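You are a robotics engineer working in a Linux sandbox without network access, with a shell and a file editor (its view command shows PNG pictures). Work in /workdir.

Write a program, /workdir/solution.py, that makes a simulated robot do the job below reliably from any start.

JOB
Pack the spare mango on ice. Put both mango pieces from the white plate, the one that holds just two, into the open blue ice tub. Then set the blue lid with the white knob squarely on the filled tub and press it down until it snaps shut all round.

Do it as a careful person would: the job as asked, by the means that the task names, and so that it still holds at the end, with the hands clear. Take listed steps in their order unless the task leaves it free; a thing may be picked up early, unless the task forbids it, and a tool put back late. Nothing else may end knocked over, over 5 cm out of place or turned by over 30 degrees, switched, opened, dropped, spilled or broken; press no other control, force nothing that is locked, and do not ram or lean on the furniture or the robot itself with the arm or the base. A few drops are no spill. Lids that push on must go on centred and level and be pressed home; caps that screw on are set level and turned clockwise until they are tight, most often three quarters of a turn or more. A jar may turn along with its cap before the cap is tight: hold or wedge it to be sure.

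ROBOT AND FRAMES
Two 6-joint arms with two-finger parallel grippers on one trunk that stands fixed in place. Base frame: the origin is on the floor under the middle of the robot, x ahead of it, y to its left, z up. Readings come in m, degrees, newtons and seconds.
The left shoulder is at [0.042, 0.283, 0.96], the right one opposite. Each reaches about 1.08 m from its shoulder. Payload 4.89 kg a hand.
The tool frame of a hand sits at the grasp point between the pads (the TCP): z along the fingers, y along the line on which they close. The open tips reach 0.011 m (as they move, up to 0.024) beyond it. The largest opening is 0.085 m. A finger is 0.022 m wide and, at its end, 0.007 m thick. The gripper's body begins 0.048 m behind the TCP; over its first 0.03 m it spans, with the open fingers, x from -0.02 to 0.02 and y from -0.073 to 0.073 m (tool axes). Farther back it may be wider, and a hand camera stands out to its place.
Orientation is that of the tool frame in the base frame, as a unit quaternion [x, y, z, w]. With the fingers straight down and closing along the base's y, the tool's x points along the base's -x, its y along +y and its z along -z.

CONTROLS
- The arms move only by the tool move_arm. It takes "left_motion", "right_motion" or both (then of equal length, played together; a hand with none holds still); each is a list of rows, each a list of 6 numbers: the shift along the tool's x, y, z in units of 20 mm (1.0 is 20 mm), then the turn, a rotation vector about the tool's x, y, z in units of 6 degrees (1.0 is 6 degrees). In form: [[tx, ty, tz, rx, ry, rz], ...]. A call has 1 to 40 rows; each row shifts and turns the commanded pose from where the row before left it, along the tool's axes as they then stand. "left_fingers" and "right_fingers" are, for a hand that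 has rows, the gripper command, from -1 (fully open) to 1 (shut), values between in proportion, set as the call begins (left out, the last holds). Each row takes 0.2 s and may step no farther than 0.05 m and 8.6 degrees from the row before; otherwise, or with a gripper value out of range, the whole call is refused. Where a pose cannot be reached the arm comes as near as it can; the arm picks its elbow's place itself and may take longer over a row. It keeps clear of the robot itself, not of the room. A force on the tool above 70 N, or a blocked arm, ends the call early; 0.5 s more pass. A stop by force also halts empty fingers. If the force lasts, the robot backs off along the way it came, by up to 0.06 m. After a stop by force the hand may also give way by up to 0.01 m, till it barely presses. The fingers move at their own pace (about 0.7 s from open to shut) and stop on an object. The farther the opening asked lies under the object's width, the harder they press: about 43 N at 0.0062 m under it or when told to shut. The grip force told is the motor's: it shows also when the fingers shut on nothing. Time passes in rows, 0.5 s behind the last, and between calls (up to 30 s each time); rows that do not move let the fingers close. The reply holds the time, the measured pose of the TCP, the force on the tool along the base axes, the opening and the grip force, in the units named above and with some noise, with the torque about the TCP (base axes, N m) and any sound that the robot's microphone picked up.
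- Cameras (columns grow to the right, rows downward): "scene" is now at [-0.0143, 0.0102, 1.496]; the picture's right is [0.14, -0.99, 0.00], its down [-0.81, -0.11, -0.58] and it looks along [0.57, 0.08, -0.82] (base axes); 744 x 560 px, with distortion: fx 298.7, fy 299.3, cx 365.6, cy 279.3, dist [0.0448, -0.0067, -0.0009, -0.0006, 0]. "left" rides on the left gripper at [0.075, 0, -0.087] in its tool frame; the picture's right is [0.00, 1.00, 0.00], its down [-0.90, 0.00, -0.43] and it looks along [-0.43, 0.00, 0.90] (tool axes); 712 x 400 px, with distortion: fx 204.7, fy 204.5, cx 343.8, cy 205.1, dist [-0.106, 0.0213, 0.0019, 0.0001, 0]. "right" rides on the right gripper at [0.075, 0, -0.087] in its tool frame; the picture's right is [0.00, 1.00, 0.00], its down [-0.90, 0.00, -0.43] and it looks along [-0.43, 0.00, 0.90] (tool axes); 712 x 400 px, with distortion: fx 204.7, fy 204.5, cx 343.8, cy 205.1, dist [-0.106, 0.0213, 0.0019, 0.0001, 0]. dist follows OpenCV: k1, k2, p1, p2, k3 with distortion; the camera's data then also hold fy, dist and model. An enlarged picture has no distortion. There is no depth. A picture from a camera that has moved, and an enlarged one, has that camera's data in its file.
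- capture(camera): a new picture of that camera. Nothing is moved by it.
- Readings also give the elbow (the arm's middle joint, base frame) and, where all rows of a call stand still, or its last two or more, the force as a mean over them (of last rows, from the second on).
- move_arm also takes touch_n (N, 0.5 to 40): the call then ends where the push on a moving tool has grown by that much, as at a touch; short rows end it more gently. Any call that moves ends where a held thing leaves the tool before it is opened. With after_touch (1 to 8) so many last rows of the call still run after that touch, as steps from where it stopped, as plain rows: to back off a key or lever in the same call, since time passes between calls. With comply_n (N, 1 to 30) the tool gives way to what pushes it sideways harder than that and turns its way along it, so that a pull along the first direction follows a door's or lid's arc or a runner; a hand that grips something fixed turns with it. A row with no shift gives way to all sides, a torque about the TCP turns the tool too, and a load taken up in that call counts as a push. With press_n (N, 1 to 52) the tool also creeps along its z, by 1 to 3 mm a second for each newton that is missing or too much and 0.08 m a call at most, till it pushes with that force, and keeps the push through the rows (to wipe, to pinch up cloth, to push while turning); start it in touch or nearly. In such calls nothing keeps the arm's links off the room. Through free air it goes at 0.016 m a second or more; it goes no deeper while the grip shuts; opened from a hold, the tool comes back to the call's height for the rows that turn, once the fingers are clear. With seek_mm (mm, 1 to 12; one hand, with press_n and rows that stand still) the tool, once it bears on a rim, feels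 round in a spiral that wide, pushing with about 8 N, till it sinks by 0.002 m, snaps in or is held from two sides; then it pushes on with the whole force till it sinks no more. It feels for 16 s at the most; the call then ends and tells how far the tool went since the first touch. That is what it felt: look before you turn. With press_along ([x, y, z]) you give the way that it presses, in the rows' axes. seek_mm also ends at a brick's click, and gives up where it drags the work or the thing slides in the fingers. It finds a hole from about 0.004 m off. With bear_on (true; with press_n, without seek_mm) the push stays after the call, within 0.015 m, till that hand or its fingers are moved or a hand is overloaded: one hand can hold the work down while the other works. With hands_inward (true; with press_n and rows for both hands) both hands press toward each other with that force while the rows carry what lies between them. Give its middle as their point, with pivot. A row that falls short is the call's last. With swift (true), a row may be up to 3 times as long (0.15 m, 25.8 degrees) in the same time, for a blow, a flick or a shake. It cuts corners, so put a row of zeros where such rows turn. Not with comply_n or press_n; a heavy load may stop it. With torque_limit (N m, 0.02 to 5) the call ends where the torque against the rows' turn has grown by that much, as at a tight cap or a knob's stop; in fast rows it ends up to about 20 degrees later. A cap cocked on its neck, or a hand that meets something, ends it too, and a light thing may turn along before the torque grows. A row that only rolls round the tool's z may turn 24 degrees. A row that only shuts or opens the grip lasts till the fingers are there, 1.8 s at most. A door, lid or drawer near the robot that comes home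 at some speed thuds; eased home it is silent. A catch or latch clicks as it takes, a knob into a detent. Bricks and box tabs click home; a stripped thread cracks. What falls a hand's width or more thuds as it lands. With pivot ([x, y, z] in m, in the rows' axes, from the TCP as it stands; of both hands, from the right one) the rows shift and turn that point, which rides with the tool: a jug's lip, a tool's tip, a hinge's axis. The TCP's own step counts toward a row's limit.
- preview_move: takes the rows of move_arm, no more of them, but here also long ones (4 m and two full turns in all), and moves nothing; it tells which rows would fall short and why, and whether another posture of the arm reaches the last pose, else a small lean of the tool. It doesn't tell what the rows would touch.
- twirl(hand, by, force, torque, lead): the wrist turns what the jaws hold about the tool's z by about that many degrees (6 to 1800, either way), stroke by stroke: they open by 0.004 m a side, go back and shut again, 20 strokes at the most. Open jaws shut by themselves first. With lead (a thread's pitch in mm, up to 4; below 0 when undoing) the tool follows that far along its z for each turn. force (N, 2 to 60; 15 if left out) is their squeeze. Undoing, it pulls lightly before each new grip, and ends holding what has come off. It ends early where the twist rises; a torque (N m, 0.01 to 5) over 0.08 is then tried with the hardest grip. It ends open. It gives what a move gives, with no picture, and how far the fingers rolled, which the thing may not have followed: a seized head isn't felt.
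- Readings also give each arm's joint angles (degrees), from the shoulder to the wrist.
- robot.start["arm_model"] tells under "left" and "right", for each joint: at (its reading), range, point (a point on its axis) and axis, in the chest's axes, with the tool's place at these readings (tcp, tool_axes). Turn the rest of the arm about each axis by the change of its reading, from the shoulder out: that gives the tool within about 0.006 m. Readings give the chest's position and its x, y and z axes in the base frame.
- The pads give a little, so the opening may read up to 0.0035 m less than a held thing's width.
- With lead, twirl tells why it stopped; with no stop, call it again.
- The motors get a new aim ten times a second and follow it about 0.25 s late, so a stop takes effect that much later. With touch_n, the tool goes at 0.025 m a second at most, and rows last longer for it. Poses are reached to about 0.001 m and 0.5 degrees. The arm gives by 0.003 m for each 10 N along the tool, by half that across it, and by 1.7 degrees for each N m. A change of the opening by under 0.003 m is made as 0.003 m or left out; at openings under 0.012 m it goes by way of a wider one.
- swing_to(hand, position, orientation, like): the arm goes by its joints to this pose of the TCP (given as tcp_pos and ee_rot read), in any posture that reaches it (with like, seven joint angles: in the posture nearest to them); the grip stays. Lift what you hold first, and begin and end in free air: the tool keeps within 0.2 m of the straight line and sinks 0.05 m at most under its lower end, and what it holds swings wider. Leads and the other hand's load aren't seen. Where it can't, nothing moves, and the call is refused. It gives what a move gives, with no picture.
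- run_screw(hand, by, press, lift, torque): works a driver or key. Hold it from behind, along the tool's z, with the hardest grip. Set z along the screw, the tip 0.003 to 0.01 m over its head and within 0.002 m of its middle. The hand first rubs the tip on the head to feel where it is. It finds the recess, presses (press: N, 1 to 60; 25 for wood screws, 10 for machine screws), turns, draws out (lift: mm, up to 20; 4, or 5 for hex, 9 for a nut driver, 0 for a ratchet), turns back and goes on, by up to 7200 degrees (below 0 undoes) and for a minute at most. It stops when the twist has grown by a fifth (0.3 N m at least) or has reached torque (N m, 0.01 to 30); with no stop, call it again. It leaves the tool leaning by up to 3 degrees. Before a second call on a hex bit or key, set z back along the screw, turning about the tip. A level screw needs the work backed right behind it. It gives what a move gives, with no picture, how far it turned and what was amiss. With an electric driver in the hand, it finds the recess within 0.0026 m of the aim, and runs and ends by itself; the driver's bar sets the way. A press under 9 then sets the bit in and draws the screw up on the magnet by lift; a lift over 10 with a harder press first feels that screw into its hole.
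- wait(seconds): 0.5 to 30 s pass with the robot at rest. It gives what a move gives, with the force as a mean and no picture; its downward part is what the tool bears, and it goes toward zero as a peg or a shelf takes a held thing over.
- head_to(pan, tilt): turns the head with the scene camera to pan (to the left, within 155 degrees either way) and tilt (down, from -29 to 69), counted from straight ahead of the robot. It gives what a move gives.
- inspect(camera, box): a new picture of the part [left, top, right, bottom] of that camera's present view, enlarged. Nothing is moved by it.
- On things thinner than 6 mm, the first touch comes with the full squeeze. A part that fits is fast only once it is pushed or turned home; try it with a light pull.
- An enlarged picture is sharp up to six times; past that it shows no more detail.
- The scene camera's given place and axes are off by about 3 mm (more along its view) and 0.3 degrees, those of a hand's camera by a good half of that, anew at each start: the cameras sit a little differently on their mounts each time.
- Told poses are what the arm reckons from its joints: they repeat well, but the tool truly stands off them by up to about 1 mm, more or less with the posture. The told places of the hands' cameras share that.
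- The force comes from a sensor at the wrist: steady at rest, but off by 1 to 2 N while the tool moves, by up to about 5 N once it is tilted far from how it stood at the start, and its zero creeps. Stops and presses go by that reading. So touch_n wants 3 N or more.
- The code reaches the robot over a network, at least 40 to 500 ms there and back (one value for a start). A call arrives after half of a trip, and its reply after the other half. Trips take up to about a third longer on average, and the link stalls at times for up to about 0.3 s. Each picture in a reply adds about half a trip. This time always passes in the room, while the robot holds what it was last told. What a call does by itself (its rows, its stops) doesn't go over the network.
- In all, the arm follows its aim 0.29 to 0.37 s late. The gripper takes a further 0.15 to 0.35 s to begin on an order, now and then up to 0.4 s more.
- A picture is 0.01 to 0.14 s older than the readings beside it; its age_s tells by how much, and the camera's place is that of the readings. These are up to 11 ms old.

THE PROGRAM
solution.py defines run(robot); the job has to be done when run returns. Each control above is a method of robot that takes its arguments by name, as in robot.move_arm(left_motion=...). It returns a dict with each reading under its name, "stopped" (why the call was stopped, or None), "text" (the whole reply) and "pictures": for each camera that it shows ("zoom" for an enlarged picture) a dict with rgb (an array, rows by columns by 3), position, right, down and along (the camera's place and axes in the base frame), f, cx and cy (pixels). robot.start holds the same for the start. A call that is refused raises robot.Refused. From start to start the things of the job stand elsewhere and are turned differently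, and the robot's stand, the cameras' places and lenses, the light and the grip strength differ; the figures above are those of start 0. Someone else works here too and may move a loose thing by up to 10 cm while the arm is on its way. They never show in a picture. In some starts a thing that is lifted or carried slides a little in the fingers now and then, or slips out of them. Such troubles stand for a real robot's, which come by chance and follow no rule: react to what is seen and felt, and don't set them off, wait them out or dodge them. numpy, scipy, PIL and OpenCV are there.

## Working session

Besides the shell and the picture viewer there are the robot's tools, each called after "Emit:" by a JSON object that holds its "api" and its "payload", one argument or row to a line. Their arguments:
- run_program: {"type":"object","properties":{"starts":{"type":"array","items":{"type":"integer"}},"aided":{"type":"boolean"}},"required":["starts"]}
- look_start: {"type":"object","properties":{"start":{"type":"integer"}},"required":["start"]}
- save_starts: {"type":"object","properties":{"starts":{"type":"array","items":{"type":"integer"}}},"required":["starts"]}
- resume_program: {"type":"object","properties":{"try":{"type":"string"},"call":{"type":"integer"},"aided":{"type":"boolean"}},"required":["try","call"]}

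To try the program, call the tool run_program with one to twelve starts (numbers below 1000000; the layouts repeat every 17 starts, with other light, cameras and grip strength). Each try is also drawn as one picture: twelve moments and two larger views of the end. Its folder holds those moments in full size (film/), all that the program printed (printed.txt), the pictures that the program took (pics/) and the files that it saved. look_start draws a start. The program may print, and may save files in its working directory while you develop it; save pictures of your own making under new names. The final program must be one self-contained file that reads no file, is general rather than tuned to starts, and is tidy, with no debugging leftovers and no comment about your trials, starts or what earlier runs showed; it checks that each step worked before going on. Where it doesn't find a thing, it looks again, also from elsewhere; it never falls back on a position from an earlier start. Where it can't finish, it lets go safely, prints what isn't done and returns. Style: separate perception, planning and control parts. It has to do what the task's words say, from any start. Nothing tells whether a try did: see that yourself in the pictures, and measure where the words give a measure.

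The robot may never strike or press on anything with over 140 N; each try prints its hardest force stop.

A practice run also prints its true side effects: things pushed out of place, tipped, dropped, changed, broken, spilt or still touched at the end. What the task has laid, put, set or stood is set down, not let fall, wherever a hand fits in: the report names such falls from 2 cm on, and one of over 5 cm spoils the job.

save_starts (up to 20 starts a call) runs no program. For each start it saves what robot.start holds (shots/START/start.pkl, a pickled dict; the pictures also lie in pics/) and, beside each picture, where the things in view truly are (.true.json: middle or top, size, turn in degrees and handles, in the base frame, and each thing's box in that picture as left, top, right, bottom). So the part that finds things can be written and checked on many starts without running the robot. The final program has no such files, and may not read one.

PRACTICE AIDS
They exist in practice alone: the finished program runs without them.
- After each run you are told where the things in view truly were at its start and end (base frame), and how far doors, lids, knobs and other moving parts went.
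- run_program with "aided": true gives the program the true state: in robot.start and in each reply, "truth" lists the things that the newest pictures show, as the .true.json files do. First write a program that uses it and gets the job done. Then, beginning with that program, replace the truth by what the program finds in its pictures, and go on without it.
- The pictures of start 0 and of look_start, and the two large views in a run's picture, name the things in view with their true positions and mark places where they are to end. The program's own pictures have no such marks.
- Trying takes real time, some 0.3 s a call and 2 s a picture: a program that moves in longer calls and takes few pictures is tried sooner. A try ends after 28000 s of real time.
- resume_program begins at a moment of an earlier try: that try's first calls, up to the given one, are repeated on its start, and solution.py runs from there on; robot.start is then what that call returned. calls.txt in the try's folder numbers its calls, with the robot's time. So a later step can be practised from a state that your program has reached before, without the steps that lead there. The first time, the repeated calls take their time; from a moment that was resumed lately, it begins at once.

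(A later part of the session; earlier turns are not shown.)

Emit:
{"api": "run_program", "payload": {
  "starts": [213,1214,3215,4216,5217,6218,7219,8220,9221,10222,11223,12224]
}}

```text
start 213: the program ran to its end; ended at 177 s after 120 calls; force stops 0; side effects: none; picture: runs/016_start213/film.png
truly, at the start (base frame, m): mango piece middle [0.608, 0.102, 0.867], turned -91.0 degrees; ice tub middle [0.58, -0.121, 0.888], turned -107.0 degrees; mango piece middle [0.61, 0.16, 0.867], turned -90.0 degrees; ice tub lid middle [0.61, -0.3, 0.871], turned -90.0 degrees; side plate middle [0.61, 0.13, 0.86], turned -90.0 degrees; drinking glass middle [0.79, -0.32, 0.912], turned -50.0 degrees; ice cube middle [0.58, -0.121, 0.87], turned -107.0 degrees; drinking glass middle [0.775, -0.2, 0.912], turned -70.0 degrees; drinking glass middle [0.8, -0.45, 0.912], turned -30.0 degrees; ice cube middle [0.61, -0.098, 0.87], turned 37.0 degrees
truly, at the end (base frame, m): mango piece middle [0.557, -0.121, 0.891], turned 3.0 degrees; ice tub middle [0.58, -0.121, 0.888], turned -107.0 degrees; mango piece middle [0.602, -0.105, 0.892], turned 27.0 degrees
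truly, parts that move: blender speed dial turns from 0 (shut) to 120 (open) degrees: 0 at the start, 0 to 0 on the way, 0 at the end; pulse button slides from 0 (shut) to 3 (open) mm: -0 at the start, -0 to -0 on the way, -0 at the end; right counter cupboard door turns from 0 (shut) to 108 (open) degrees: 0 at the start, 0 to 0 on the way, 0 at the end
Both mango pieces are in the tub and its lid is snapped shut.
calls 120 clock 177.3

start 1214: the program ran to its end; ended at 180 s after 126 calls; force stops 0; side effects: none; picture: runs/016_start1214/film.png
truly, at the start (base frame, m): mango piece middle [0.608, 0.151, 0.867], turned -91.0 degrees; ice tub middle [0.577, -0.043, 0.888], turned 129.0 degrees; mango piece middle [0.61, 0.21, 0.867], turned -90.0 degrees; side plate middle [0.61, 0.18, 0.86], turned -90.0 degrees; ice tub lid middle [0.61, -0.25, 0.871], turned -90.0 degrees; drinking glass middle [0.775, -0.15, 0.912], turned -70.0 degrees; mango piece middle [0.895, 0.282, 1.126], turned -67.0 degrees; tea strainer middle [0.785, 0.125, 0.874], turned 78.0 degrees; spoon middle [0.765, 0.34, 0.859], turned -84.0 degrees; blender speed dial middle [0.845, 0.3, 0.936], turned to 0.0 degrees (shut 0.0, open 120.0); drinking glass middle [0.79, -0.27, 0.912], turned -50.0 degrees; mango piece middle [0.907, 0.31, 1.17], turned -100.0 degrees; mango piece middle [0.918, 0.291, 1.109], turned 113.0 degrees; drinking glass middle [0.785, -0.03, 0.912], turned -90.0 degrees; pulse button middle [0.853, 0.319, 0.902], slid to -0.0 (shut 0.0, open 0.003); blender jar middle [0.927, 0.32, 1.116], turned 123.0 degrees
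truly, at the end (base frame, m): mango piece middle [0.556, -0.053, 0.891], turned 31.0 degrees; ice tub middle [0.577, -0.043, 0.888], turned 129.0 degrees; mango piece middle [0.593, -0.023, 0.892], turned 44.0 degrees
truly, parts that move: blender speed dial turns from 0 (shut) to 120 (open) degrees: 0 at the start, 0 to 0 on the way, 0 at the end; pulse button slides from 0 (shut) to 3 (open) mm: -0 at the start, -0 to -0 on the way, -0 at the end; left counter cupboard door turns from 0 (shut) to 108 (open) degrees: 0 at the start, 0 to 0 on the way, 0 at the end; right counter cupboard door turns from 0 (shut) to 108 (open) degrees: 0 at the start, 0 to 0 on the way, 0 at the end
Both mango pieces are in the tub and its lid is snapped shut.
calls 126 clock 179.6

start 3215: the program ran to its end; ended at 185 s after 121 calls; force stops 0; side effects: none; picture: runs/016_start3215/film.png
truly, at the start (base frame, m): mango piece middle [0.608, 0.102, 0.867], turned -91.0 degrees; ice tub middle [0.631, -0.13, 0.888], turned 174.0 degrees; mango piece middle [0.61, 0.16, 0.867], turned -90.0 degrees; side plate middle [0.61, 0.13, 0.86], turned -90.0 degrees; mango piece middle [0.895, 0.233, 1.126], turned -67.0 degrees; ice tub lid middle [0.61, -0.3, 0.871], turned -90.0 degrees; mango piece middle [0.907, 0.26, 1.17], turned -100.0 degrees; mango piece middle [0.918, 0.241, 1.109], turned 113.0 degrees; blender speed dial middle [0.845, 0.25, 0.936], turned to 0.0 degrees (shut 0.0, open 120.0); spoon middle [0.765, 0.29, 0.859], turned -84.0 degrees; tea strainer middle [0.785, 0.075, 0.874], turned 78.0 degrees; mango piece middle [0.936, 0.245, 1.164], turned 124.0 degrees; blender jar middle [0.927, 0.27, 1.116], turned 123.0 degrees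; mango piece middle [0.947, 0.232, 1.14], turned -165.0 degrees; clear filler cap middle [0.94, 0.25, 1.243], turned 123.0 degrees; blender lid middle [0.94, 0.25, 1.234], turned 123.0 degrees
truly, at the end (base frame, m): mango piece middle [0.61, -0.113, 0.89], turned -24.0 degrees; ice tub middle [0.63, -0.13, 0.888], turned 174.0 degrees; mango piece middle [0.622, -0.153, 0.891], turned 63.0 degrees
truly, parts that move: blender speed dial turns from 0 (shut) to 120 (open) degrees: 0 at the start, 0 to 0 on the way, 0 at the end; pulse button slides from 0 (shut) to 3 (open) mm: -0 at the start, -0 to -0 on the way, -0 at the end; left counter cupboard door turns from 0 (shut) to 108 (open) degrees: 0 at the start, 0 to 0 on the way, 0 at the end; right counter cupboard door turns from 0 (shut) to 108 (open) degrees: 0 at the start, 0 to 0 on the way, 0 at the end
Both mango pieces are in the tub and its lid is snapped shut.
calls 121 clock 184.4

start 4216: the program ran to its end; ended at 170 s after 124 calls; force stops 0; side effects: none; picture: runs/016_start4216/film.png
truly, at the start (base frame, m): mango piece middle [0.658, 0.152, 0.867], turned -91.0 degrees; ice tub middle [0.633, -0.029, 0.888], turned -113.0 degrees; mango piece middle [0.66, 0.21, 0.867], turned -90.0 degrees; side plate middle [0.66, 0.18, 0.86], turned -90.0 degrees; ice tub lid middle [0.66, -0.25, 0.871], turned -90.0 degrees; drinking glass middle [0.825, -0.15, 0.912], turned -70.0 degrees; drinking glass middle [0.84, -0.27, 0.912], turned -50.0 degrees; spoon middle [0.815, 0.34, 0.859], turned -84.0 degrees; drinking glass middle [0.835, -0.03, 0.912], turned -90.0 degrees
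truly, at the end (base frame, m): mango piece middle [0.611, -0.028, 0.891], turned 4.0 degrees; ice tub middle [0.633, -0.029, 0.888], turned -113.0 degrees; mango piece middle [0.657, -0.019, 0.892], turned 20.0 degrees
truly, parts that move: blender speed dial turns from 0 (shut) to 120 (open) degrees: 0 at the start, 0 to 0 on the way, 0 at the end; pulse button slides from 0 (shut) to 3 (open) mm: -0 at the start, -0 to -0 on the way, -0 at the end; left counter cupboard door turns from 0 (shut) to 108 (open) degrees: 0 at the start, 0 to 0 on the way, 0 at the end; right counter cupboard door turns from 0 (shut) to 108 (open) degrees: 0 at the start, 0 to 0 on the way, 0 at the end
Both mango pieces are in the tub and its lid is snapped shut.
calls 124 clock 170.3

start 5217: the program ran to its end; ended at 170 s after 124 calls; force stops 0; side effects: none; picture: runs/016_start5217/film.png
truly, at the start (base frame, m): mango piece middle [0.608, 0.151, 0.867], turned -91.0 degrees; ice tub middle [0.577, -0.05, 0.888], turned -92.0 degrees; mango piece middle [0.61, 0.21, 0.867], turned -90.0 degrees; ice tub lid middle [0.61, -0.25, 0.871], turned -90.0 degrees; drinking glass middle [0.775, -0.15, 0.912], turned -70.0 degrees; drinking glass middle [0.79, -0.27, 0.912], turned -50.0 degrees; drinking glass middle [0.785, -0.03, 0.912], turned -90.0 degrees; side plate middle [0.61, 0.18, 0.86], turned -90.0 degrees; drinking glass middle [0.8, -0.4, 0.912], turned -30.0 degrees
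truly, at the end (base frame, m): mango piece middle [0.555, -0.057, 0.891], turned 22.0 degrees; ice tub middle [0.577, -0.05, 0.888], turned -92.0 degrees; mango piece middle [0.596, -0.031, 0.892], turned 35.0 degrees
truly, parts that move: blender speed dial turns from 0 (shut) to 120 (open) degrees: 0 at the start, 0 to 0 on the way, 0 at the end; pulse button slides from 0 (shut) to 3 (open) mm: -0 at the start, -0 to -0 on the way, -0 at the end; left counter cupboard door turns from 0 (shut) to 108 (open) degrees: 0 at the start, 0 to 0 on the way, 0 at the end; right counter cupboard door turns from 0 (shut) to 108 (open) degrees: 0 at the start, 0 to 0 on the way, 0 at the end
Both mango pieces are in the tub and its lid is snapped shut.
calls 124 clock 170.1

start 6218: the program ran to its end; ended at 178 s after 126 calls; force stops 0; side effects: none; picture: runs/016_start6218/film.png
truly, at the start (base frame, m): mango piece middle [0.658, 0.101, 0.867], turned -91.0 degrees; ice tub middle [0.594, -0.087, 0.888], turned 18.0 degrees; mango piece middle [0.66, 0.16, 0.867], turned -90.0 degrees; ice tub lid middle [0.66, -0.3, 0.871], turned -90.0 degrees; drinking glass middle [0.825, -0.2, 0.912], turned -70.0 degrees; drinking glass middle [0.84, -0.32, 0.912], turned -50.0 degrees; side plate middle [0.66, 0.13, 0.86], turned -90.0 degrees
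truly, at the end (base frame, m): mango piece middle [0.575, -0.101, 0.891], turned 44.0 degrees; ice tub middle [0.593, -0.088, 0.888], turned 18.0 degrees; mango piece middle [0.609, -0.065, 0.891], turned 55.0 degrees
truly, parts that move: blender speed dial turns from 0 (shut) to 120 (open) degrees: 0 at the start, 0 to 0 on the way, 0 at the end; pulse button slides from 0 (shut) to 3 (open) mm: -0 at the start, -0 to -0 on the way, -0 at the end; left counter cupboard door turns from 0 (shut) to 108 (open) degrees: 0 at the start, 0 to 0 on the way, 0 at the end; right counter cupboard door turns from 0 (shut) to 108 (open) degrees: 0 at the start, 0 to 0 on the way, 0 at the end
Both mango pieces are in the tub and its lid is snapped shut.
calls 126 clock 178.4

start 7219: the program ran to its end; ended at 195 s after 129 calls; force stops 0; side effects: none; picture: runs/016_start7219/film.png
truly, at the start (base frame, m): mango piece middle [0.658, 0.101, 0.867], turned -91.0 degrees; ice tub middle [0.64, -0.061, 0.888], turned 2.0 degrees; mango piece middle [0.66, 0.16, 0.867], turned -90.0 degrees; side plate middle [0.66, 0.13, 0.86], turned -90.0 degrees; ice tub lid middle [0.66, -0.3, 0.871], turned -90.0 degrees; mango piece middle [0.945, 0.232, 1.126], turned -67.0 degrees; mango piece middle [0.957, 0.26, 1.17], turned -100.0 degrees; drinking glass middle [0.825, -0.2, 0.912], turned -70.0 degrees
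truly, at the end (base frame, m): mango piece middle [0.619, -0.075, 0.891], turned 43.0 degrees; ice tub middle [0.639, -0.061, 0.888], turned 2.0 degrees; mango piece middle [0.65, -0.036, 0.892], turned 59.0 degrees
truly, parts that move: blender speed dial turns from 0 (shut) to 120 (open) degrees: 0 at the start, 0 to 0 on the way, 0 at the end; pulse button slides from 0 (shut) to 3 (open) mm: -0 at the start, -0 to -0 on the way, -0 at the end; left counter cupboard door turns from 0 (shut) to 108 (open) degrees: 0 at the start, 0 to 0 on the way, 0 at the end; right counter cupboard door turns from 0 (shut) to 108 (open) degrees: 0 at the start, 0 to 0 on the way, 0 at the end
Both mango pieces are in the tub and its lid is snapped shut.
calls 129 clock 194.6

start 8220: the program ran to its end; ended at 279 s after 230 calls; force stops 0; side effects: none; picture: runs/016_start8220/film.png
truly, at the start (base frame, m): mango piece middle [0.608, 0.101, 0.867], turned -91.0 degrees; ice tub middle [0.58, -0.121, 0.888], turned -107.0 degrees; mango piece middle [0.61, 0.16, 0.867], turned -90.0 degrees; ice tub lid middle [0.61, -0.3, 0.871], turned -90.0 degrees; drinking glass middle [0.79, -0.32, 0.912], turned -50.0 degrees; drinking glass middle [0.8, -0.45, 0.912], turned -30.0 degrees; side plate middle [0.61, 0.13, 0.86], turned -90.0 degrees; drinking glass middle [0.775, -0.2, 0.912], turned -70.0 degrees; mango piece middle [0.895, 0.232, 1.126], turned -67.0 degrees; mango piece middle [0.907, 0.26, 1.17], turned -100.0 degrees; mango piece middle [0.918, 0.241, 1.109], turned 113.0 degrees; blender speed dial middle [0.845, 0.25, 0.936], turned to 0.0 degrees (shut 0.0, open 120.0); spoon middle [0.765, 0.29, 0.859], turned -84.0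 degrees; mango piece middle [0.931, 0.254, 1.156], turned -106.0 degrees; tea strainer middle [0.785, 0.075, 0.874], turned 78.0 degrees; mango piece middle [0.936, 0.244, 1.164], turned 124.0 degrees
truly, at the end (base frame, m): mango piece middle [0.554, -0.114, 0.891], turned 12.0 degrees; ice tub middle [0.577, -0.106, 0.888], turned -106.0 degrees; mango piece middle [0.6, -0.095, 0.892], turned 28.0 degrees
truly, parts that move: blender speed dial turns from 0 (shut) to 120 (open) degrees: 0 at the start, 0 to 0 on the way, 0 at the end; pulse button slides from 0 (shut) to 3 (open) mm: -0 at the start, -0 to -0 on the way, -0 at the end; left counter cupboard door turns from 0 (shut) to 108 (open) degrees: 0 at the start, 0 to 0 on the way, 0 at the end; right counter cupboard door turns from 0 (shut) to 108 (open) degrees: 0 at the start, 0 to 0 on the way, 0 at the end
Stopped: the lid did not snap shut. Not done: pressing the lid shut on the tub.
calls 230 clock 279.2

start 9221: the program ran to its end; ended at 183 s after 127 calls; force stops 0; side effects: none; picture: runs/016_start9221/film.png
truly, at the start (base frame, m): mango piece middle [0.608, 0.151, 0.867], turned -91.0 degrees; ice tub middle [0.577, -0.043, 0.888], turned 129.0 degrees; mango piece middle [0.61, 0.21, 0.867], turned -90.0 degrees; ice tub lid middle [0.61, -0.25, 0.871], turned -90.0 degrees; drinking glass middle [0.775, -0.15, 0.912], turned -70.0 degrees; drinking glass middle [0.79, -0.27, 0.912], turned -50.0 degrees; side plate middle [0.61, 0.18, 0.86], turned -90.0 degrees; drinking glass middle [0.785, -0.03, 0.912], turned -90.0 degrees; drinking glass middle [0.8, -0.4, 0.912], turned -30.0 degrees
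truly, at the end (base frame, m): mango piece middle [0.555, -0.052, 0.891], turned 32.0 degrees; ice tub middle [0.576, -0.043, 0.888], turned 129.0 degrees; mango piece middle [0.593, -0.019, 0.892], turned 43.0 degrees
truly, parts that move: blender speed dial turns from 0 (shut) to 120 (open) degrees: 0 at the start, 0 to 0 on the way, 0 at the end; pulse button slides from 0 (shut) to 3 (open) mm: -0 at the start, -0 to -0 on the way, -0 at the end; left counter cupboard door turns from 0 (shut) to 108 (open) degrees: 0 at the start, 0 to 0 on the way, 0 at the end; right counter cupboard door turns from 0 (shut) to 108 (open) degrees: 0 at the start, 0 to 0 on the way, 0 at the end
Both mango pieces are in the tub and its lid is snapped shut.
calls 127 clock 182.5

start 10222: the program ran to its end; ended at 202 s after 124 calls; force stops 0; side effects: none; picture: runs/016_start10222/film.png
truly, at the start (base frame, m): mango piece middle [0.558, 0.102, 0.867], turned -91.0 degrees; ice tub middle [0.512, -0.117, 0.888], turned 118.0 degrees; mango piece middle [0.56, 0.16, 0.867], turned -90.0 degrees; side plate middle [0.56, 0.13, 0.86], turned -90.0 degrees; ice tub lid middle [0.56, -0.3, 0.871], turned -90.0 degrees; drinking glass middle [0.725, -0.2, 0.912], turned -70.0 degrees; drinking glass middle [0.74, -0.32, 0.912], turned -50.0 degrees; tea strainer middle [0.735, 0.075, 0.874], turned 78.0 degrees; mango piece middle [0.845, 0.233, 1.126], turned -67.0 degrees; drinking glass middle [0.735, -0.08, 0.912], turned -90.0 degrees; drinking glass middle [0.75, -0.45, 0.912], turned -30.0 degrees; spoon middle [0.715, 0.29, 0.859], turned -84.0 degrees; blender speed dial middle [0.795, 0.25, 0.936], turned to 0.0 degrees (shut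 0.0, open 120.0); mango piece middle [0.857, 0.26, 1.17], turned -100.0 degrees; mango piece middle [0.868, 0.241, 1.109], turned 113.0 degrees
truly, at the end (base frame, m): mango piece middle [0.49, -0.123, 0.891], turned 19.0 degrees; ice tub middle [0.512, -0.118, 0.888], turned 118.0 degrees; mango piece middle [0.532, -0.1, 0.892], turned 35.0 degrees; ice tub lid middle [0.512, -0.118, 0.943], turned -90.0 degrees; ice cube middle [0.507, -0.155, 0.87], turned -98.0 degrees
truly, parts that move: blender speed dial turns from 0 (shut) to 120 (open) degrees: 0 at the start, 0 to 0 on the way, 0 at the end; pulse button slides from 0 (shut) to 3 (open) mm: -0 at the start, -0 to -0 on the way, -0 at the end; left counter cupboard door turns from 0 (shut) to 108 (open) degrees: 0 at the start, 0 to 0 on the way, 0 at the end; right counter cupboard door turns from 0 (shut) to 108 (open) degrees: 0 at the start, 0 to 0 on the way, 0 at the end
Both mango pieces are in the tub and its lid is snapped shut.
calls 124 clock 201.7

start 11223: the program ran to its end; ended at 200 s after 127 calls; force stops 0; side effects: none; picture: runs/016_start11223/film.png
truly, at the start (base frame, m): mango piece middle [0.608, 0.152, 0.867], turned -91.0 degrees; ice tub middle [0.613, -0.067, 0.888], turned 159.0 degrees; mango piece middle [0.61, 0.21, 0.867], turned -90.0 degrees; side plate middle [0.61, 0.18, 0.86], turned -90.0 degrees; mango piece middle [0.895, 0.283, 1.126], turned -67.0 degrees; ice tub lid middle [0.61, -0.25, 0.871], turned -90.0 degrees; mango piece middle [0.907, 0.31, 1.17], turned -100.0 degrees; tea strainer middle [0.785, 0.125, 0.874], turned 78.0 degrees; mango piece middle [0.918, 0.291, 1.109], turned 113.0 degrees; blender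 speed dial middle [0.845, 0.3, 0.936], turned to 0.0 degrees (shut 0.0, open 120.0); spoon middle [0.765, 0.34, 0.859], turned -84.0 degrees; mango piece middle [0.947, 0.282, 1.14], turned -165.0 degrees; clear filler cap middle [0.94, 0.3, 1.243], turned 123.0 degrees; blender lid middle [0.94, 0.3, 1.234], turned 123.0 degrees; blender jar middle [0.927, 0.32, 1.116], turned 123.0 degrees; drinking glass middle [0.785, -0.03, 0.912], turned -90.0 degrees
truly, at the end (base frame, m): mango piece middle [0.589, -0.062, 0.891], turned -22.0 degrees; ice tub middle [0.612, -0.067, 0.888], turned 159.0 degrees; mango piece middle [0.638, -0.065, 0.891], turned 3.0 degrees
truly, parts that move: blender speed dial turns from 0 (shut) to 120 (open) degrees: 0 at the start, 0 to 0 on the way, 0 at the end; pulse button slides from 0 (shut) to 3 (open) mm: -0 at the start, -0 to -0 on the way, -0 at the end; left counter cupboard door turns from 0 (shut) to 108 (open) degrees: 0 at the start, 0 to 0 on the way, 0 at the end; right counter cupboard door turns from 0 (shut) to 108 (open) degrees: 0 at the start, 0 to 0 on the way, 0 at the end
Both mango pieces are in the tub and its lid is snapped shut.
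calls 127 clock 200.0

start 12224: the program ran to its end; ended at 192 s after 123 calls; force stops 0; side effects: none; picture: runs/016_start12224/film.png
truly, at the start (base frame, m): mango piece middle [0.658, 0.102, 0.867], turned -91.0 degrees; ice tub middle [0.613, -0.058, 0.888], turned -2.0 degrees; mango piece middle [0.66, 0.16, 0.867], turned -90.0 degrees; ice tub lid middle [0.66, -0.3, 0.871], turned -90.0 degrees; side plate middle [0.66, 0.13, 0.86], turned -90.0 degrees; drinking glass middle [0.825, -0.2, 0.912], turned -70.0 degrees; mango piece middle [0.945, 0.233, 1.126], turned -67.0 degrees; drinking glass middle [0.84, -0.32, 0.912], turned -50.0 degrees; mango piece middle [0.957, 0.26, 1.17], turned -100.0 degrees
truly, at the end (base frame, m): mango piece middle [0.593, -0.071, 0.891], turned 39.0 degrees; ice tub middle [0.613, -0.058, 0.888], turned -2.0 degrees; mango piece middle [0.639, -0.06, 0.892], turned -13.0 degrees
truly, parts that move: blender speed dial turns from 0 (shut) to 120 (open) degrees: 0 at the start, 0 to 0 on the way, 0 at the end; pulse button slides from 0 (shut) to 3 (open) mm: -0 at the start, -0 to -0 on the way, -0 at the end; left counter cupboard door turns from 0 (shut) to 108 (open) degrees: 0 at the start, 0 to 0 on the way, 0 at the end; right counter cupboard door turns from 0 (shut) to 108 (open) degrees: 0 at the start, 0 to 0 on the way, 0 at the end
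Both mango pieces are in the tub and its lid is snapped shut.
calls 123 clock 191.7
```

View /workdir/runs/016_start8220/film.png

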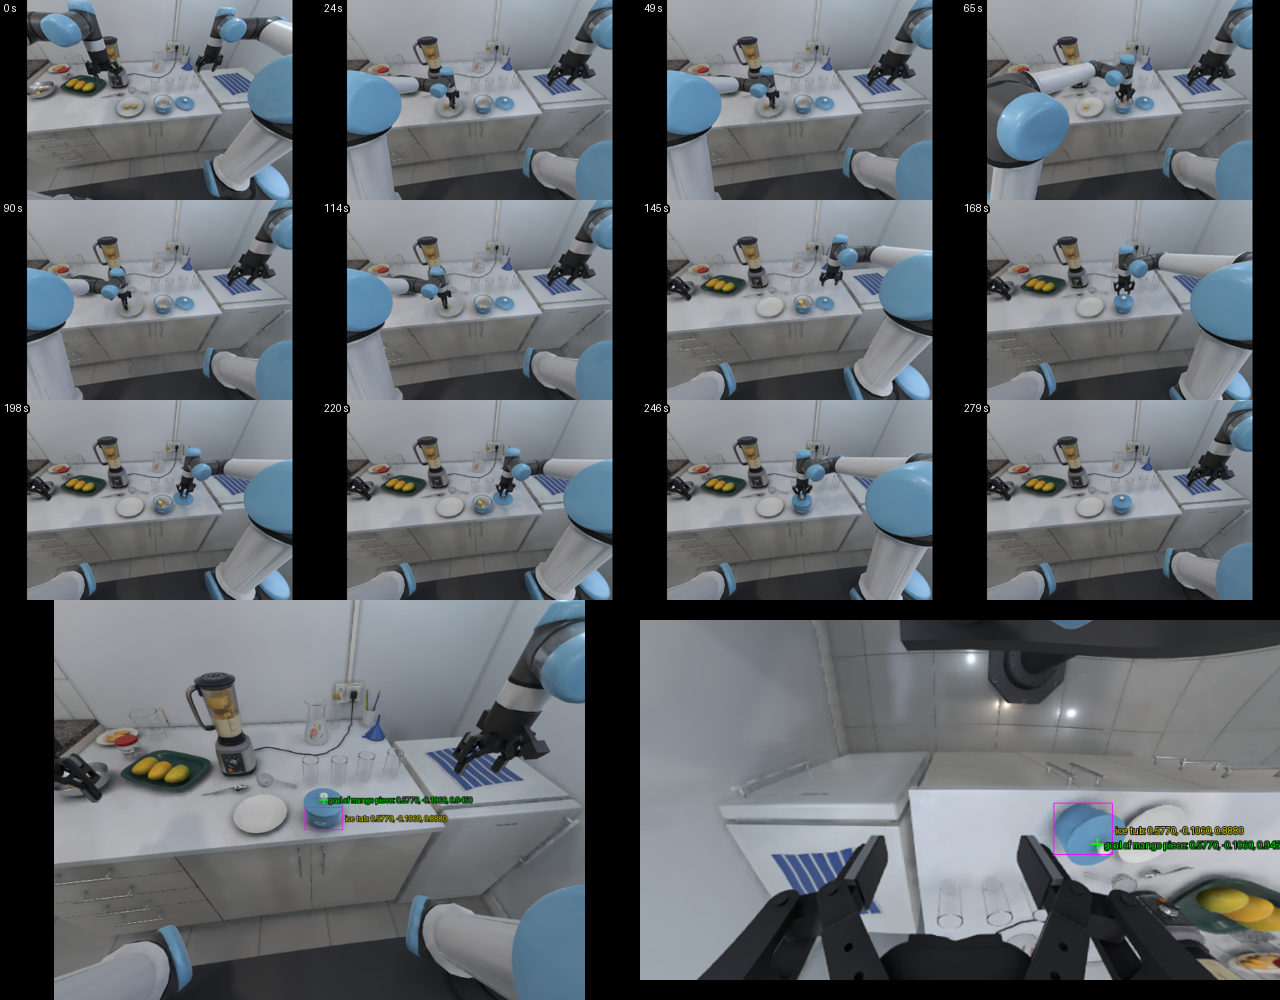

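```bash
cd /workdir && cat dev/proxy.py && ls runs/016_start8220 | head -100 && tail -n 140 runs/016_start8220/log.txt | cut -c1-220
```

```text
# ---- development wrapper: logs readings and true changes (never part of the final program)
import sys as _sys, pickle as _pickle, traceback as _tb
class _Proxy:
    NAMES = ('mango piece', 'ice tub lid', 'ice tub', 'side plate')
    def __init__(s, robot):
        s._r = robot; s.start = robot.start; s.Refused = robot.Refused; s.n = 0; s.known = []; s.clock = 0; s.last = None
        s.f = open('log.txt', 'w')
        s.note('start', {}, robot.start)
    def note(s, name, kw, r):
        st = [f.name for f in _tb.extract_stack() if f.name not in ('f', 'note', '_play', 'run', '<module>', '__init__', 'look', 'zoom')]
        k = max([i for i, n in enumerate(st) if n in ('survey', 'pack_pieces', 'close_tub', 'withdraw')] + [len(st) - 1] * (name == 'start'))
        tag = '.'.join(st[k + 1:]) or st[k] if st else ''
        line = '#%d %s %s' % (s.n, tag, name if name != 'move_arm' else '')
        if name in ('capture', 'inspect'): line += ' ' + kw['camera']
        if name in ('move_arm', 'wait'):
            s.clock = r['clock']
            for side in ('left', 'right'):
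                if side + '_motion' in kw:
                    line += '%s t%.1f p%s F%s w%.1f g%.1f' % (side[0], r['clock'], r[side+'_tcp_pos'], r[side+'_ft_force'], r[side+'_grip_width']*1000, r[side+'_grip_force'])
                    if side + '_fingers' in kw: line += ' ask%.2f' % ((1 - kw[side+'_fingers']) * 42.5)
        if r.get('stopped'): line += ' STOP ' + r['stopped'][:70]
        if r.get('heard'): line += ' HEARD ' + str(r['heard'])
        tr = [t for t in r.get('truth', []) if 'size' in t and t['centre'][2] < 1.08]
        for t in tr:
            if t['name'] not in s.NAMES or t['centre'][1] > 0.45 or t['centre'][0] > 0.9: continue
            if not any(k['name'] == t['name'] and np.linalg.norm(np.subtract(k['centre'], t['centre'])) < 0.0015 and abs(k['tilt']-t['tilt']) < 2 and abs(k['yaw']-t['yaw']) < 3 for k in s.known):
                line += ' [%s %s y%d t%d]' % (t['name'].split()[-1], t['centre'], t['yaw'], t['tilt'])
        names = {t['name'] for t in tr}
        s.known = tr + [k for k in s.known if k['name'] not in names or k['name'] == 'mango piece'][:12]
        print(line, file=s.f, flush=True)
        for c, p in r.get('pictures', {}).items():
            d = {k: v for k, v in p.items() if k != 'rgb'}
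            d['jpg'] = cv2.imencode('.png', p['rgb'])[1]; d['truth'] = tr; d['call'] = s.n; d['camera'] = kw.get('camera', c); d['kind'] = c
            d['tag'] = tag; d['last'] = s.last
            with open('pic_%03d_%s.pkl' % (s.n, c), 'wb') as f: _pickle.dump(d, f)
        if 'left_tcp_pos' in r: s.last = {k: v for k, v in r.items() if k.startswith(('left_', 'right_'))}
    def __getattr__(s, name):
        def f(**kw):
            r = getattr(s._r, name)(**kw); s.n += 1; s.note(name, kw, r); return r
        return f
_run = run
def run(robot):
    p = _Proxy(robot)
    _run(p)
    print('calls', p.n, 'clock', p.clock)
calls.txt
film
film.png
log.txt
pic_000_left.pkl
pic_000_right.pkl
pic_000_scene.pkl
pic_004_left.pkl
pic_005_zoom.pkl
pic_007_left.pkl
pic_008_zoom.pkl
pic_010_left.pkl
pic_011_zoom.pkl
pic_013_left.pkl
pic_016_left.pkl
pic_044_left.pkl
pic_047_left.pkl
pic_048_left.pkl
pic_053_left.pkl
pic_054_zoom.pkl
pic_056_left.pkl
pic_057_zoom.pkl
pic_059_left.pkl
pic_060_zoom.pkl
pic_062_left.pkl
pic_065_left.pkl
pic_083_left.pkl
pic_085_left.pkl
pic_086_left.pkl
pic_092_left.pkl
pic_093_zoom.pkl
pic_097_right.pkl
pic_098_zoom.pkl
pic_100_right.pkl
pic_105_right.pkl
pic_106_scene.pkl
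pic_107_zoom.pkl
pic_108_zoom.pkl
pic_110_right.pkl
pic_111_zoom.pkl
pic_112_scene.pkl
pic_113_zoom.pkl
pic_119_right.pkl
pic_120_zoom.pkl
pic_122_right.pkl
pic_127_right.pkl
pic_128_scene.pkl
pic_129_zoom.pkl
pic_130_zoom.pkl
pic_132_right.pkl
pic_133_zoom.pkl
pic_134_scene.pkl
pic_135_zoom.pkl
pic_141_right.pkl
pic_142_zoom.pkl
pic_144_right.pkl
pic_149_right.pkl
pic_150_scene.pkl
pic_151_zoom.pkl
pic_152_zoom.pkl
pic_154_right.pkl
pic_155_zoom.pkl
pic_156_scene.pkl
pic_157_zoom.pkl
pic_163_right.pkl
pic_164_zoom.pkl
pic_166_right.pkl
pic_171_right.pkl
pic_172_scene.pkl
pic_173_zoom.pkl
pic_174_zoom.pkl
pic_176_right.pkl
pic_177_zoom.pkl
pic_178_scene.pkl
pic_179_zoom.pkl
pic_185_right.pkl
pic_186_zoom.pkl
pic_188_right.pkl
pic_193_right.pkl
pic_194_scene.pkl
pic_195_zoom.pkl
pic_196_zoom.pkl
pic_199_right.pkl
pic_200_zoom.pkl
pic_201_scene.pkl
pic_202_zoom.pkl
pic_208_right.pkl
pic_209_zoom.pkl
pic_211_right.pkl
pic_216_right.pkl
pic_217_scene.pkl
pic_218_zoom.pkl
pic_219_zoom.pkl
pic_221_right.pkl
pic_222_zoom.pkl
pic_223_scene.pkl
pic_224_zoom.pkl
pics
printed.txt
solution.py
#91 look_into_tub.look_down_on.travel.move l t136.3 p[0.5787, -0.1206, 1.0368] F[0.1, 0.5, -0.6] w85.3 g0.0 ask85.00
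#92 look_into_tub.look_down_on capture left
#93 look_into_tub.measure_tub inspect left
#94 take_arm.park.travel.rise.move l t138.1 p[0.5781, -0.1197, 1.1767] F[1.2, 1.5, -0.4] w85.3 g0.0
#95 take_arm.park.travel.move l t142.5 p[0.4008, 0.4491, 1.1766] F[0.3, 0.4, 0.2] w85.3 g0.0 ask85.00
#96 look_down_on.travel.move r t145.1 p[0.6175, -0.3043, 1.0355] F[-0.9, 0.5, -0.5] w85.3 g0.2 ask85.00
#97 look_down_on capture right
#98 measure_lid inspect right
#99 pick_lid.reach_knob.move r t146.8 p[0.6105, -0.2981, 0.9339] F[-0.8, -0.5, 0.1] w60.0 g0.0 ask60.00
#100 pick_lid.reach_knob capture right
#101 pick_lid.move r t149.5 p[0.6107, -0.297, 0.8997] F[-0.8, -1.0, 0.4] w60.0 g0.2
#102 pick_lid.set_opening r t151.1 p[0.6106, -0.297, 0.8997] F[-0.9, -0.2, 0.5] w29.3 g33.1 ask0.00
#103 place_lid.carry_lid.move r t153.0 p[0.6105, -0.2971, 0.9852] F[-0.5, -0.6, -0.7] w29.3 g32.7
#104 place_lid.carry_lid.move r t154.3 p[0.58, -0.2691, 0.9858] F[-0.9, -1.4, -0.7] w29.3 g32.9
#105 place_lid capture right
#106 place_lid.tub_from_head capture scene
#107 place_lid.tub_from_head inspect scene
#108 place_lid.measure_tub inspect right
#109 place_lid.carry_lid.move r t157.8 p[0.5802, -0.1186, 0.985] F[-0.4, -0.8, -0.3] w29.3 g32.8
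#110 place_lid capture right
#111 place_lid.held_lid.measure_lid inspect right
#112 place_lid.tub_from_head capture scene
#113 place_lid.tub_from_head inspect scene
#114 place_lid.carry_lid.move r t159.2 p[0.579, -0.1207, 0.987] F[-0.8, -0.1, -0.7] w29.3 g32.3
#115 place_lid.feel_down.move r t161.8 p[0.5794, -0.1206, 0.9733] F[-0.9, -0.8, 1.4] w29.3 g32.4 STOP stopped in row 10 (right hand): the force on the tool changed by as mu
#116 place_lid.let_go.set_opening r t163.1 p[0.5794, -0.1207, 0.9733] F[-1.6, -0.6, 0.6] w37.5 g0.0 ask37.30
#117 look_down_on.travel.rise.move r t164.3 p[0.5793, -0.1206, 1.037] F[-0.7, -0.8, 0.2] w37.5 g0.1
#118 look_down_on.travel.move r t165.9 p[0.5799, -0.118, 1.0359] F[-0.8, -0.7, -0.3] w85.3 g0.1 ask85.00
#119 look_down_on capture right
#120 measure_lid inspect right
#121 pick_lid.reach_knob.move r t167.9 p[0.5797, -0.118, 1.0069] F[-0.5, -0.2, 0.4] w60.0 g0.1 ask60.00
#122 pick_lid.reach_knob capture right
#123 pick_lid.move r t170.5 p[0.578, -0.1179, 0.9737] F[-1.4, -0.4, 0.3] w60.0 g0.0
#124 pick_lid.set_opening r t172.1 p[0.578, -0.1179, 0.9739] F[-1.6, -0.6, 0.7] w29.3 g32.8 ask0.00
#125 place_lid.carry_lid.move r t173.0 p[0.5779, -0.1179, 0.9853] F[-0.5, -0.2, -1.0] w29.3 g32.7
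#126 place_lid.carry_lid.move r t175.9 p[0.5805, -0.2692, 0.9862] F[-1.9, -0.1, -1.1] w29.3 g32.4
#127 place_lid capture right
#128 place_lid.tub_from_head capture scene
#129 place_lid.tub_from_head inspect scene
#130 place_lid.measure_tub inspect right
#131 place_lid.carry_lid.move r t179.4 p[0.5794, -0.1154, 0.9854] F[0.2, -0.6, -1.3] w29.3 g32.6
#132 place_lid capture right
#133 place_lid.held_lid.measure_lid inspect right
#134 place_lid.tub_from_head capture scene
#135 place_lid.tub_from_head inspect scene
#136 place_lid.carry_lid.move r t180.8 p[0.5782, -0.1182, 0.9868] F[-0.7, 0.5, -0.1] w29.3 g32.2
#137 place_lid.feel_down.move r t183.4 p[0.5783, -0.1181, 0.9741] F[-0.7, -0.6, -0.2] w29.3 g32.8 STOP stopped in row 10 (right hand): the force on the tool changed by as mu
#138 place_lid.let_go.set_opening r t184.7 p[0.5783, -0.1181, 0.9741] F[-1.0, -0.4, -0.5] w37.5 g0.0 ask37.30
#139 look_down_on.travel.rise.move r t185.9 p[0.5781, -0.1183, 1.0365] F[-0.3, 0.2, -0.5] w37.5 g0.1
#140 look_down_on.travel.move r t187.6 p[0.5791, -0.1156, 1.0366] F[-0.5, -0.6, -0.5] w84.8 g0.0 ask85.00
#141 look_down_on capture right
#142 measure_lid inspect right
#143 pick_lid.reach_knob.move r t189.5 p[0.58, -0.1155, 1.0068] F[-0.5, 0.2, 0.0] w60.0 g0.1 ask60.00
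#144 pick_lid.reach_knob capture right
#145 pick_lid.move r t192.2 p[0.5799, -0.1146, 0.974] F[-0.7, -0.5, 0.5] w60.0 g0.1
#146 pick_lid.set_opening r t193.7 p[0.58, -0.1143, 0.9741] F[-0.5, 0.4, 2.8] w29.3 g32.7 ask0.00
#147 place_lid.carry_lid.move r t194.7 p[0.5799, -0.1145, 0.9851] F[-0.6, -0.3, -1.2] w29.3 g32.4
#148 place_lid.carry_lid.move r t197.6 p[0.5792, -0.2649, 0.9859] F[-1.1, 1.0, -0.4] w29.3 g32.3
#149 place_lid capture right
#150 place_lid.tub_from_head capture scene
#151 place_lid.tub_from_head inspect scene
#152 place_lid.measure_tub inspect right
#153 place_lid.carry_lid.move r t201.0 p[0.5784, -0.1122, 0.9854] F[-0.5, -0.6, -0.3] w29.3 g33.0
#154 place_lid capture right
#155 place_lid.held_lid.measure_lid inspect right
#156 place_lid.tub_from_head capture scene
#157 place_lid.tub_from_head inspect scene
#158 place_lid.carry_lid.move r t202.4 p[0.5796, -0.1145, 0.9882] F[-0.3, -0.4, -0.5] w29.3 g33.1
#159 place_lid.feel_down.move r t204.9 p[0.5793, -0.1144, 0.974] F[-0.3, -1.5, 0.8] w29.3 g32.8 STOP stopped in row 10 (right hand): the force on the tool changed by as mu
#160 place_lid.let_go.set_opening r t206.3 p[0.5793, -0.1144, 0.974] F[-0.2, -0.8, -0.2] w37.5 g0.0 ask37.30
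#161 look_down_on.travel.rise.move r t207.5 p[0.5793, -0.1144, 1.0373] F[-0.4, -0.5, -0.3] w37.5 g0.1
#162 look_down_on.travel.move r t209.1 p[0.5796, -0.1121, 1.0361] F[-0.6, -0.1, -0.6] w84.8 g0.0 ask85.00
#163 look_down_on capture right
#164 measure_lid inspect right
#165 pick_lid.reach_knob.move r t211.1 p[0.5788, -0.1121, 1.0073] F[-1.2, -0.5, -0.7] w60.0 g0.0 ask60.00
#166 pick_lid.reach_knob capture right
#167 pick_lid.move r t213.7 p[0.5787, -0.112, 0.9739] F[-0.7, 0.4, 0.1] w60.0 g0.0
#168 pick_lid.set_opening r t215.9 p[0.5787, -0.112, 0.9739] F[0.0, -0.4, -0.3] w29.3 g32.4 ask0.00
#169 place_lid.carry_lid.move r t216.9 p[0.5786, -0.1121, 0.9858] F[0.1, 0.3, -0.2] w29.3 g32.4
#170 place_lid.carry_lid.move r t219.8 p[0.5798, -0.2617, 0.9857] F[-0.5, -0.5, 0.6] w29.3 g32.7
#171 place_lid capture right
#172 place_lid.tub_from_head capture scene
#173 place_lid.tub_from_head inspect scene
#174 place_lid.measure_tub inspect right
#175 place_lid.carry_lid.move r t223.3 p[0.5775, -0.1098, 0.9857] F[-0.7, -0.4, -1.1] w29.3 g32.4
#176 place_lid capture right
#177 place_lid.held_lid.measure_lid inspect right
#178 place_lid.tub_from_head capture scene
#179 place_lid.tub_from_head inspect scene
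#180 place_lid.carry_lid.move r t224.7 p[0.5782, -0.1117, 0.9877] F[-0.8, -0.4, -1.1] w29.3 g32.3
#181 place_lid.feel_down.move r t227.1 p[0.5783, -0.1116, 0.9738] F[-1.2, -0.1, 1.3] w29.3 g32.5 STOP stopped in row 10 (right hand): the force on the tool changed by as mu
#182 place_lid.let_go.set_opening r t228.3 p[0.5783, -0.1115, 0.9738] F[-0.9, -0.2, 0.4] w37.5 g0.1 ask37.30
#183 look_down_on.travel.rise.move r t229.4 p[0.5782, -0.1119, 1.0372] F[0.1, -0.3, -0.6] w37.5 g0.1
#184 look_down_on.travel.move r t231.1 p[0.5788, -0.109, 1.0364] F[0.0, -0.1, -0.7] w85.3 g0.1 ask85.00
#185 look_down_on capture right
#186 measure_lid inspect right
#187 pick_lid.reach_knob.move r t233.0 p[0.5789, -0.109, 1.0067] F[-0.2, -0.1, 0.5] w60.5 g0.0 ask60.00
#188 pick_lid.reach_knob capture right
#189 pick_lid.move r t235.7 p[0.579, -0.1088, 0.9732] F[-0.9, 0.6, -0.5] w60.5 g0.0
#190 pick_lid.set_opening r t237.9 p[0.5789, -0.1088, 0.9733] F[-1.2, 0.1, 0.3] w29.3 g32.6 ask0.00
#191 place_lid.carry_lid.move r t238.8 p[0.5786, -0.1088, 0.9856] F[-0.3, -0.9, -1.2] w29.3 g33.0
#192 place_lid.carry_lid.move r t241.8 p[0.5784, -0.2589, 0.9848] F[-0.9, 0.0, -0.7] w29.3 g32.7
#193 place_lid capture right
#194 place_lid.tub_from_head capture scene
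#195 place_lid.tub_from_head inspect scene
#196 place_lid.measure_tub inspect right
#197 place_lid.carry_lid.move r t245.1 p[0.5773, -0.1074, 0.9868] F[-0.2, -1.0, -1.4] w29.3 g32.7
#198 place_lid.carry_lid.move r t246.1 p[0.5788, -0.1067, 0.9855] F[-0.2, 0.0, -1.0] w29.3 g33.2
#199 place_lid capture right
#200 place_lid.held_lid.measure_lid inspect right
#201 place_lid.tub_from_head capture scene
#202 place_lid.tub_from_head inspect scene
#203 place_lid.carry_lid.move r t247.4 p[0.5783, -0.1093, 0.987] F[-0.3, -0.1, -1.3] w29.3 g32.5
#204 place_lid.feel_down.move r t250.0 p[0.5782, -0.1094, 0.9731] F[-0.8, -0.8, 0.4] w29.3 g32.9 STOP stopped in row 10 (right hand): the force on the tool changed by as mu
#205 place_lid.let_go.set_opening r t251.3 p[0.5782, -0.1094, 0.9732] F[-0.6, -0.3, 0.1] w37.5 g0.0 ask37.30
#206 look_down_on.travel.rise.move r t252.5 p[0.5783, -0.1091, 1.0369] F[-0.5, -0.8, -0.6] w37.5 g0.0
#207 look_down_on.travel.move r t254.1 p[0.5785, -0.1068, 1.0364] F[-0.3, -0.8, -1.3] w85.3 g0.0 ask85.00
#208 look_down_on capture right
#209 measure_lid inspect right
#210 pick_lid.reach_knob.move r t256.0 p[0.5778, -0.1066, 1.0067] F[-0.8, -0.7, -0.5] w60.5 g0.1 ask60.00
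#211 pick_lid.reach_knob capture right
#212 pick_lid.move r t258.6 p[0.5778, -0.1066, 0.9734] F[-0.2, -1.0, -0.5] w60.5 g0.1
#213 pick_lid.set_opening r t260.8 p[0.5778, -0.1068, 0.9736] F[-0.7, -0.3, 0.1] w29.3 g32.8 ask0.00
#214 place_lid.carry_lid.move r t261.8 p[0.5774, -0.1068, 0.9859] F[-1.0, -0.8, -1.1] w29.3 g32.9
#215 place_lid.carry_lid.move r t264.5 p[0.5782, -0.2561, 0.9858] F[0.2, -0.2, -1.7] w29.3 g33.1
#216 place_lid capture right
#217 place_lid.tub_from_head capture scene
#218 place_lid.tub_from_head inspect scene
#219 place_lid.measure_tub inspect right
#220 place_lid.carry_lid.move r t267.9 p[0.5786, -0.1047, 0.9858] F[-0.7, -0.3, -1.4] w29.3 g33.0
#221 place_lid capture right
#222 place_lid.held_lid.measure_lid inspect right
#223 place_lid.tub_from_head capture scene
#224 place_lid.tub_from_head inspect scene
#225 place_lid.carry_lid.move r t269.3 p[0.5773, -0.1068, 0.9866] F[-0.2, 0.1, -1.0] w29.3 g32.7
#226 place_lid.feel_down.move r t271.9 p[0.5772, -0.1066, 0.9736] F[0.1, -1.7, 0.8] w29.3 g33.2 STOP stopped in row 10 (right hand): the force on the tool changed by as mu
#227 place_lid.let_go.set_opening r t273.2 p[0.5772, -0.1066, 0.9736] F[-0.2, -1.2, 0.0] w37.5 g0.0 ask37.30
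#228 park.travel.rise.move r t275.1 p[0.577, -0.1067, 1.1763] F[-0.8, -0.8, -1.0] w37.5 g0.1
#229 park.travel.move r t278.3 p[0.3985, -0.4491, 1.1794] F[-0.5, -0.7, -0.4] w85.3 g0.1 ask85.00
#230 park.travel.move l t279.2 p[0.3998, 0.4504, 1.1766] F[0.7, 1.0, -0.2] w85.3 g0.1 ask85.00
```

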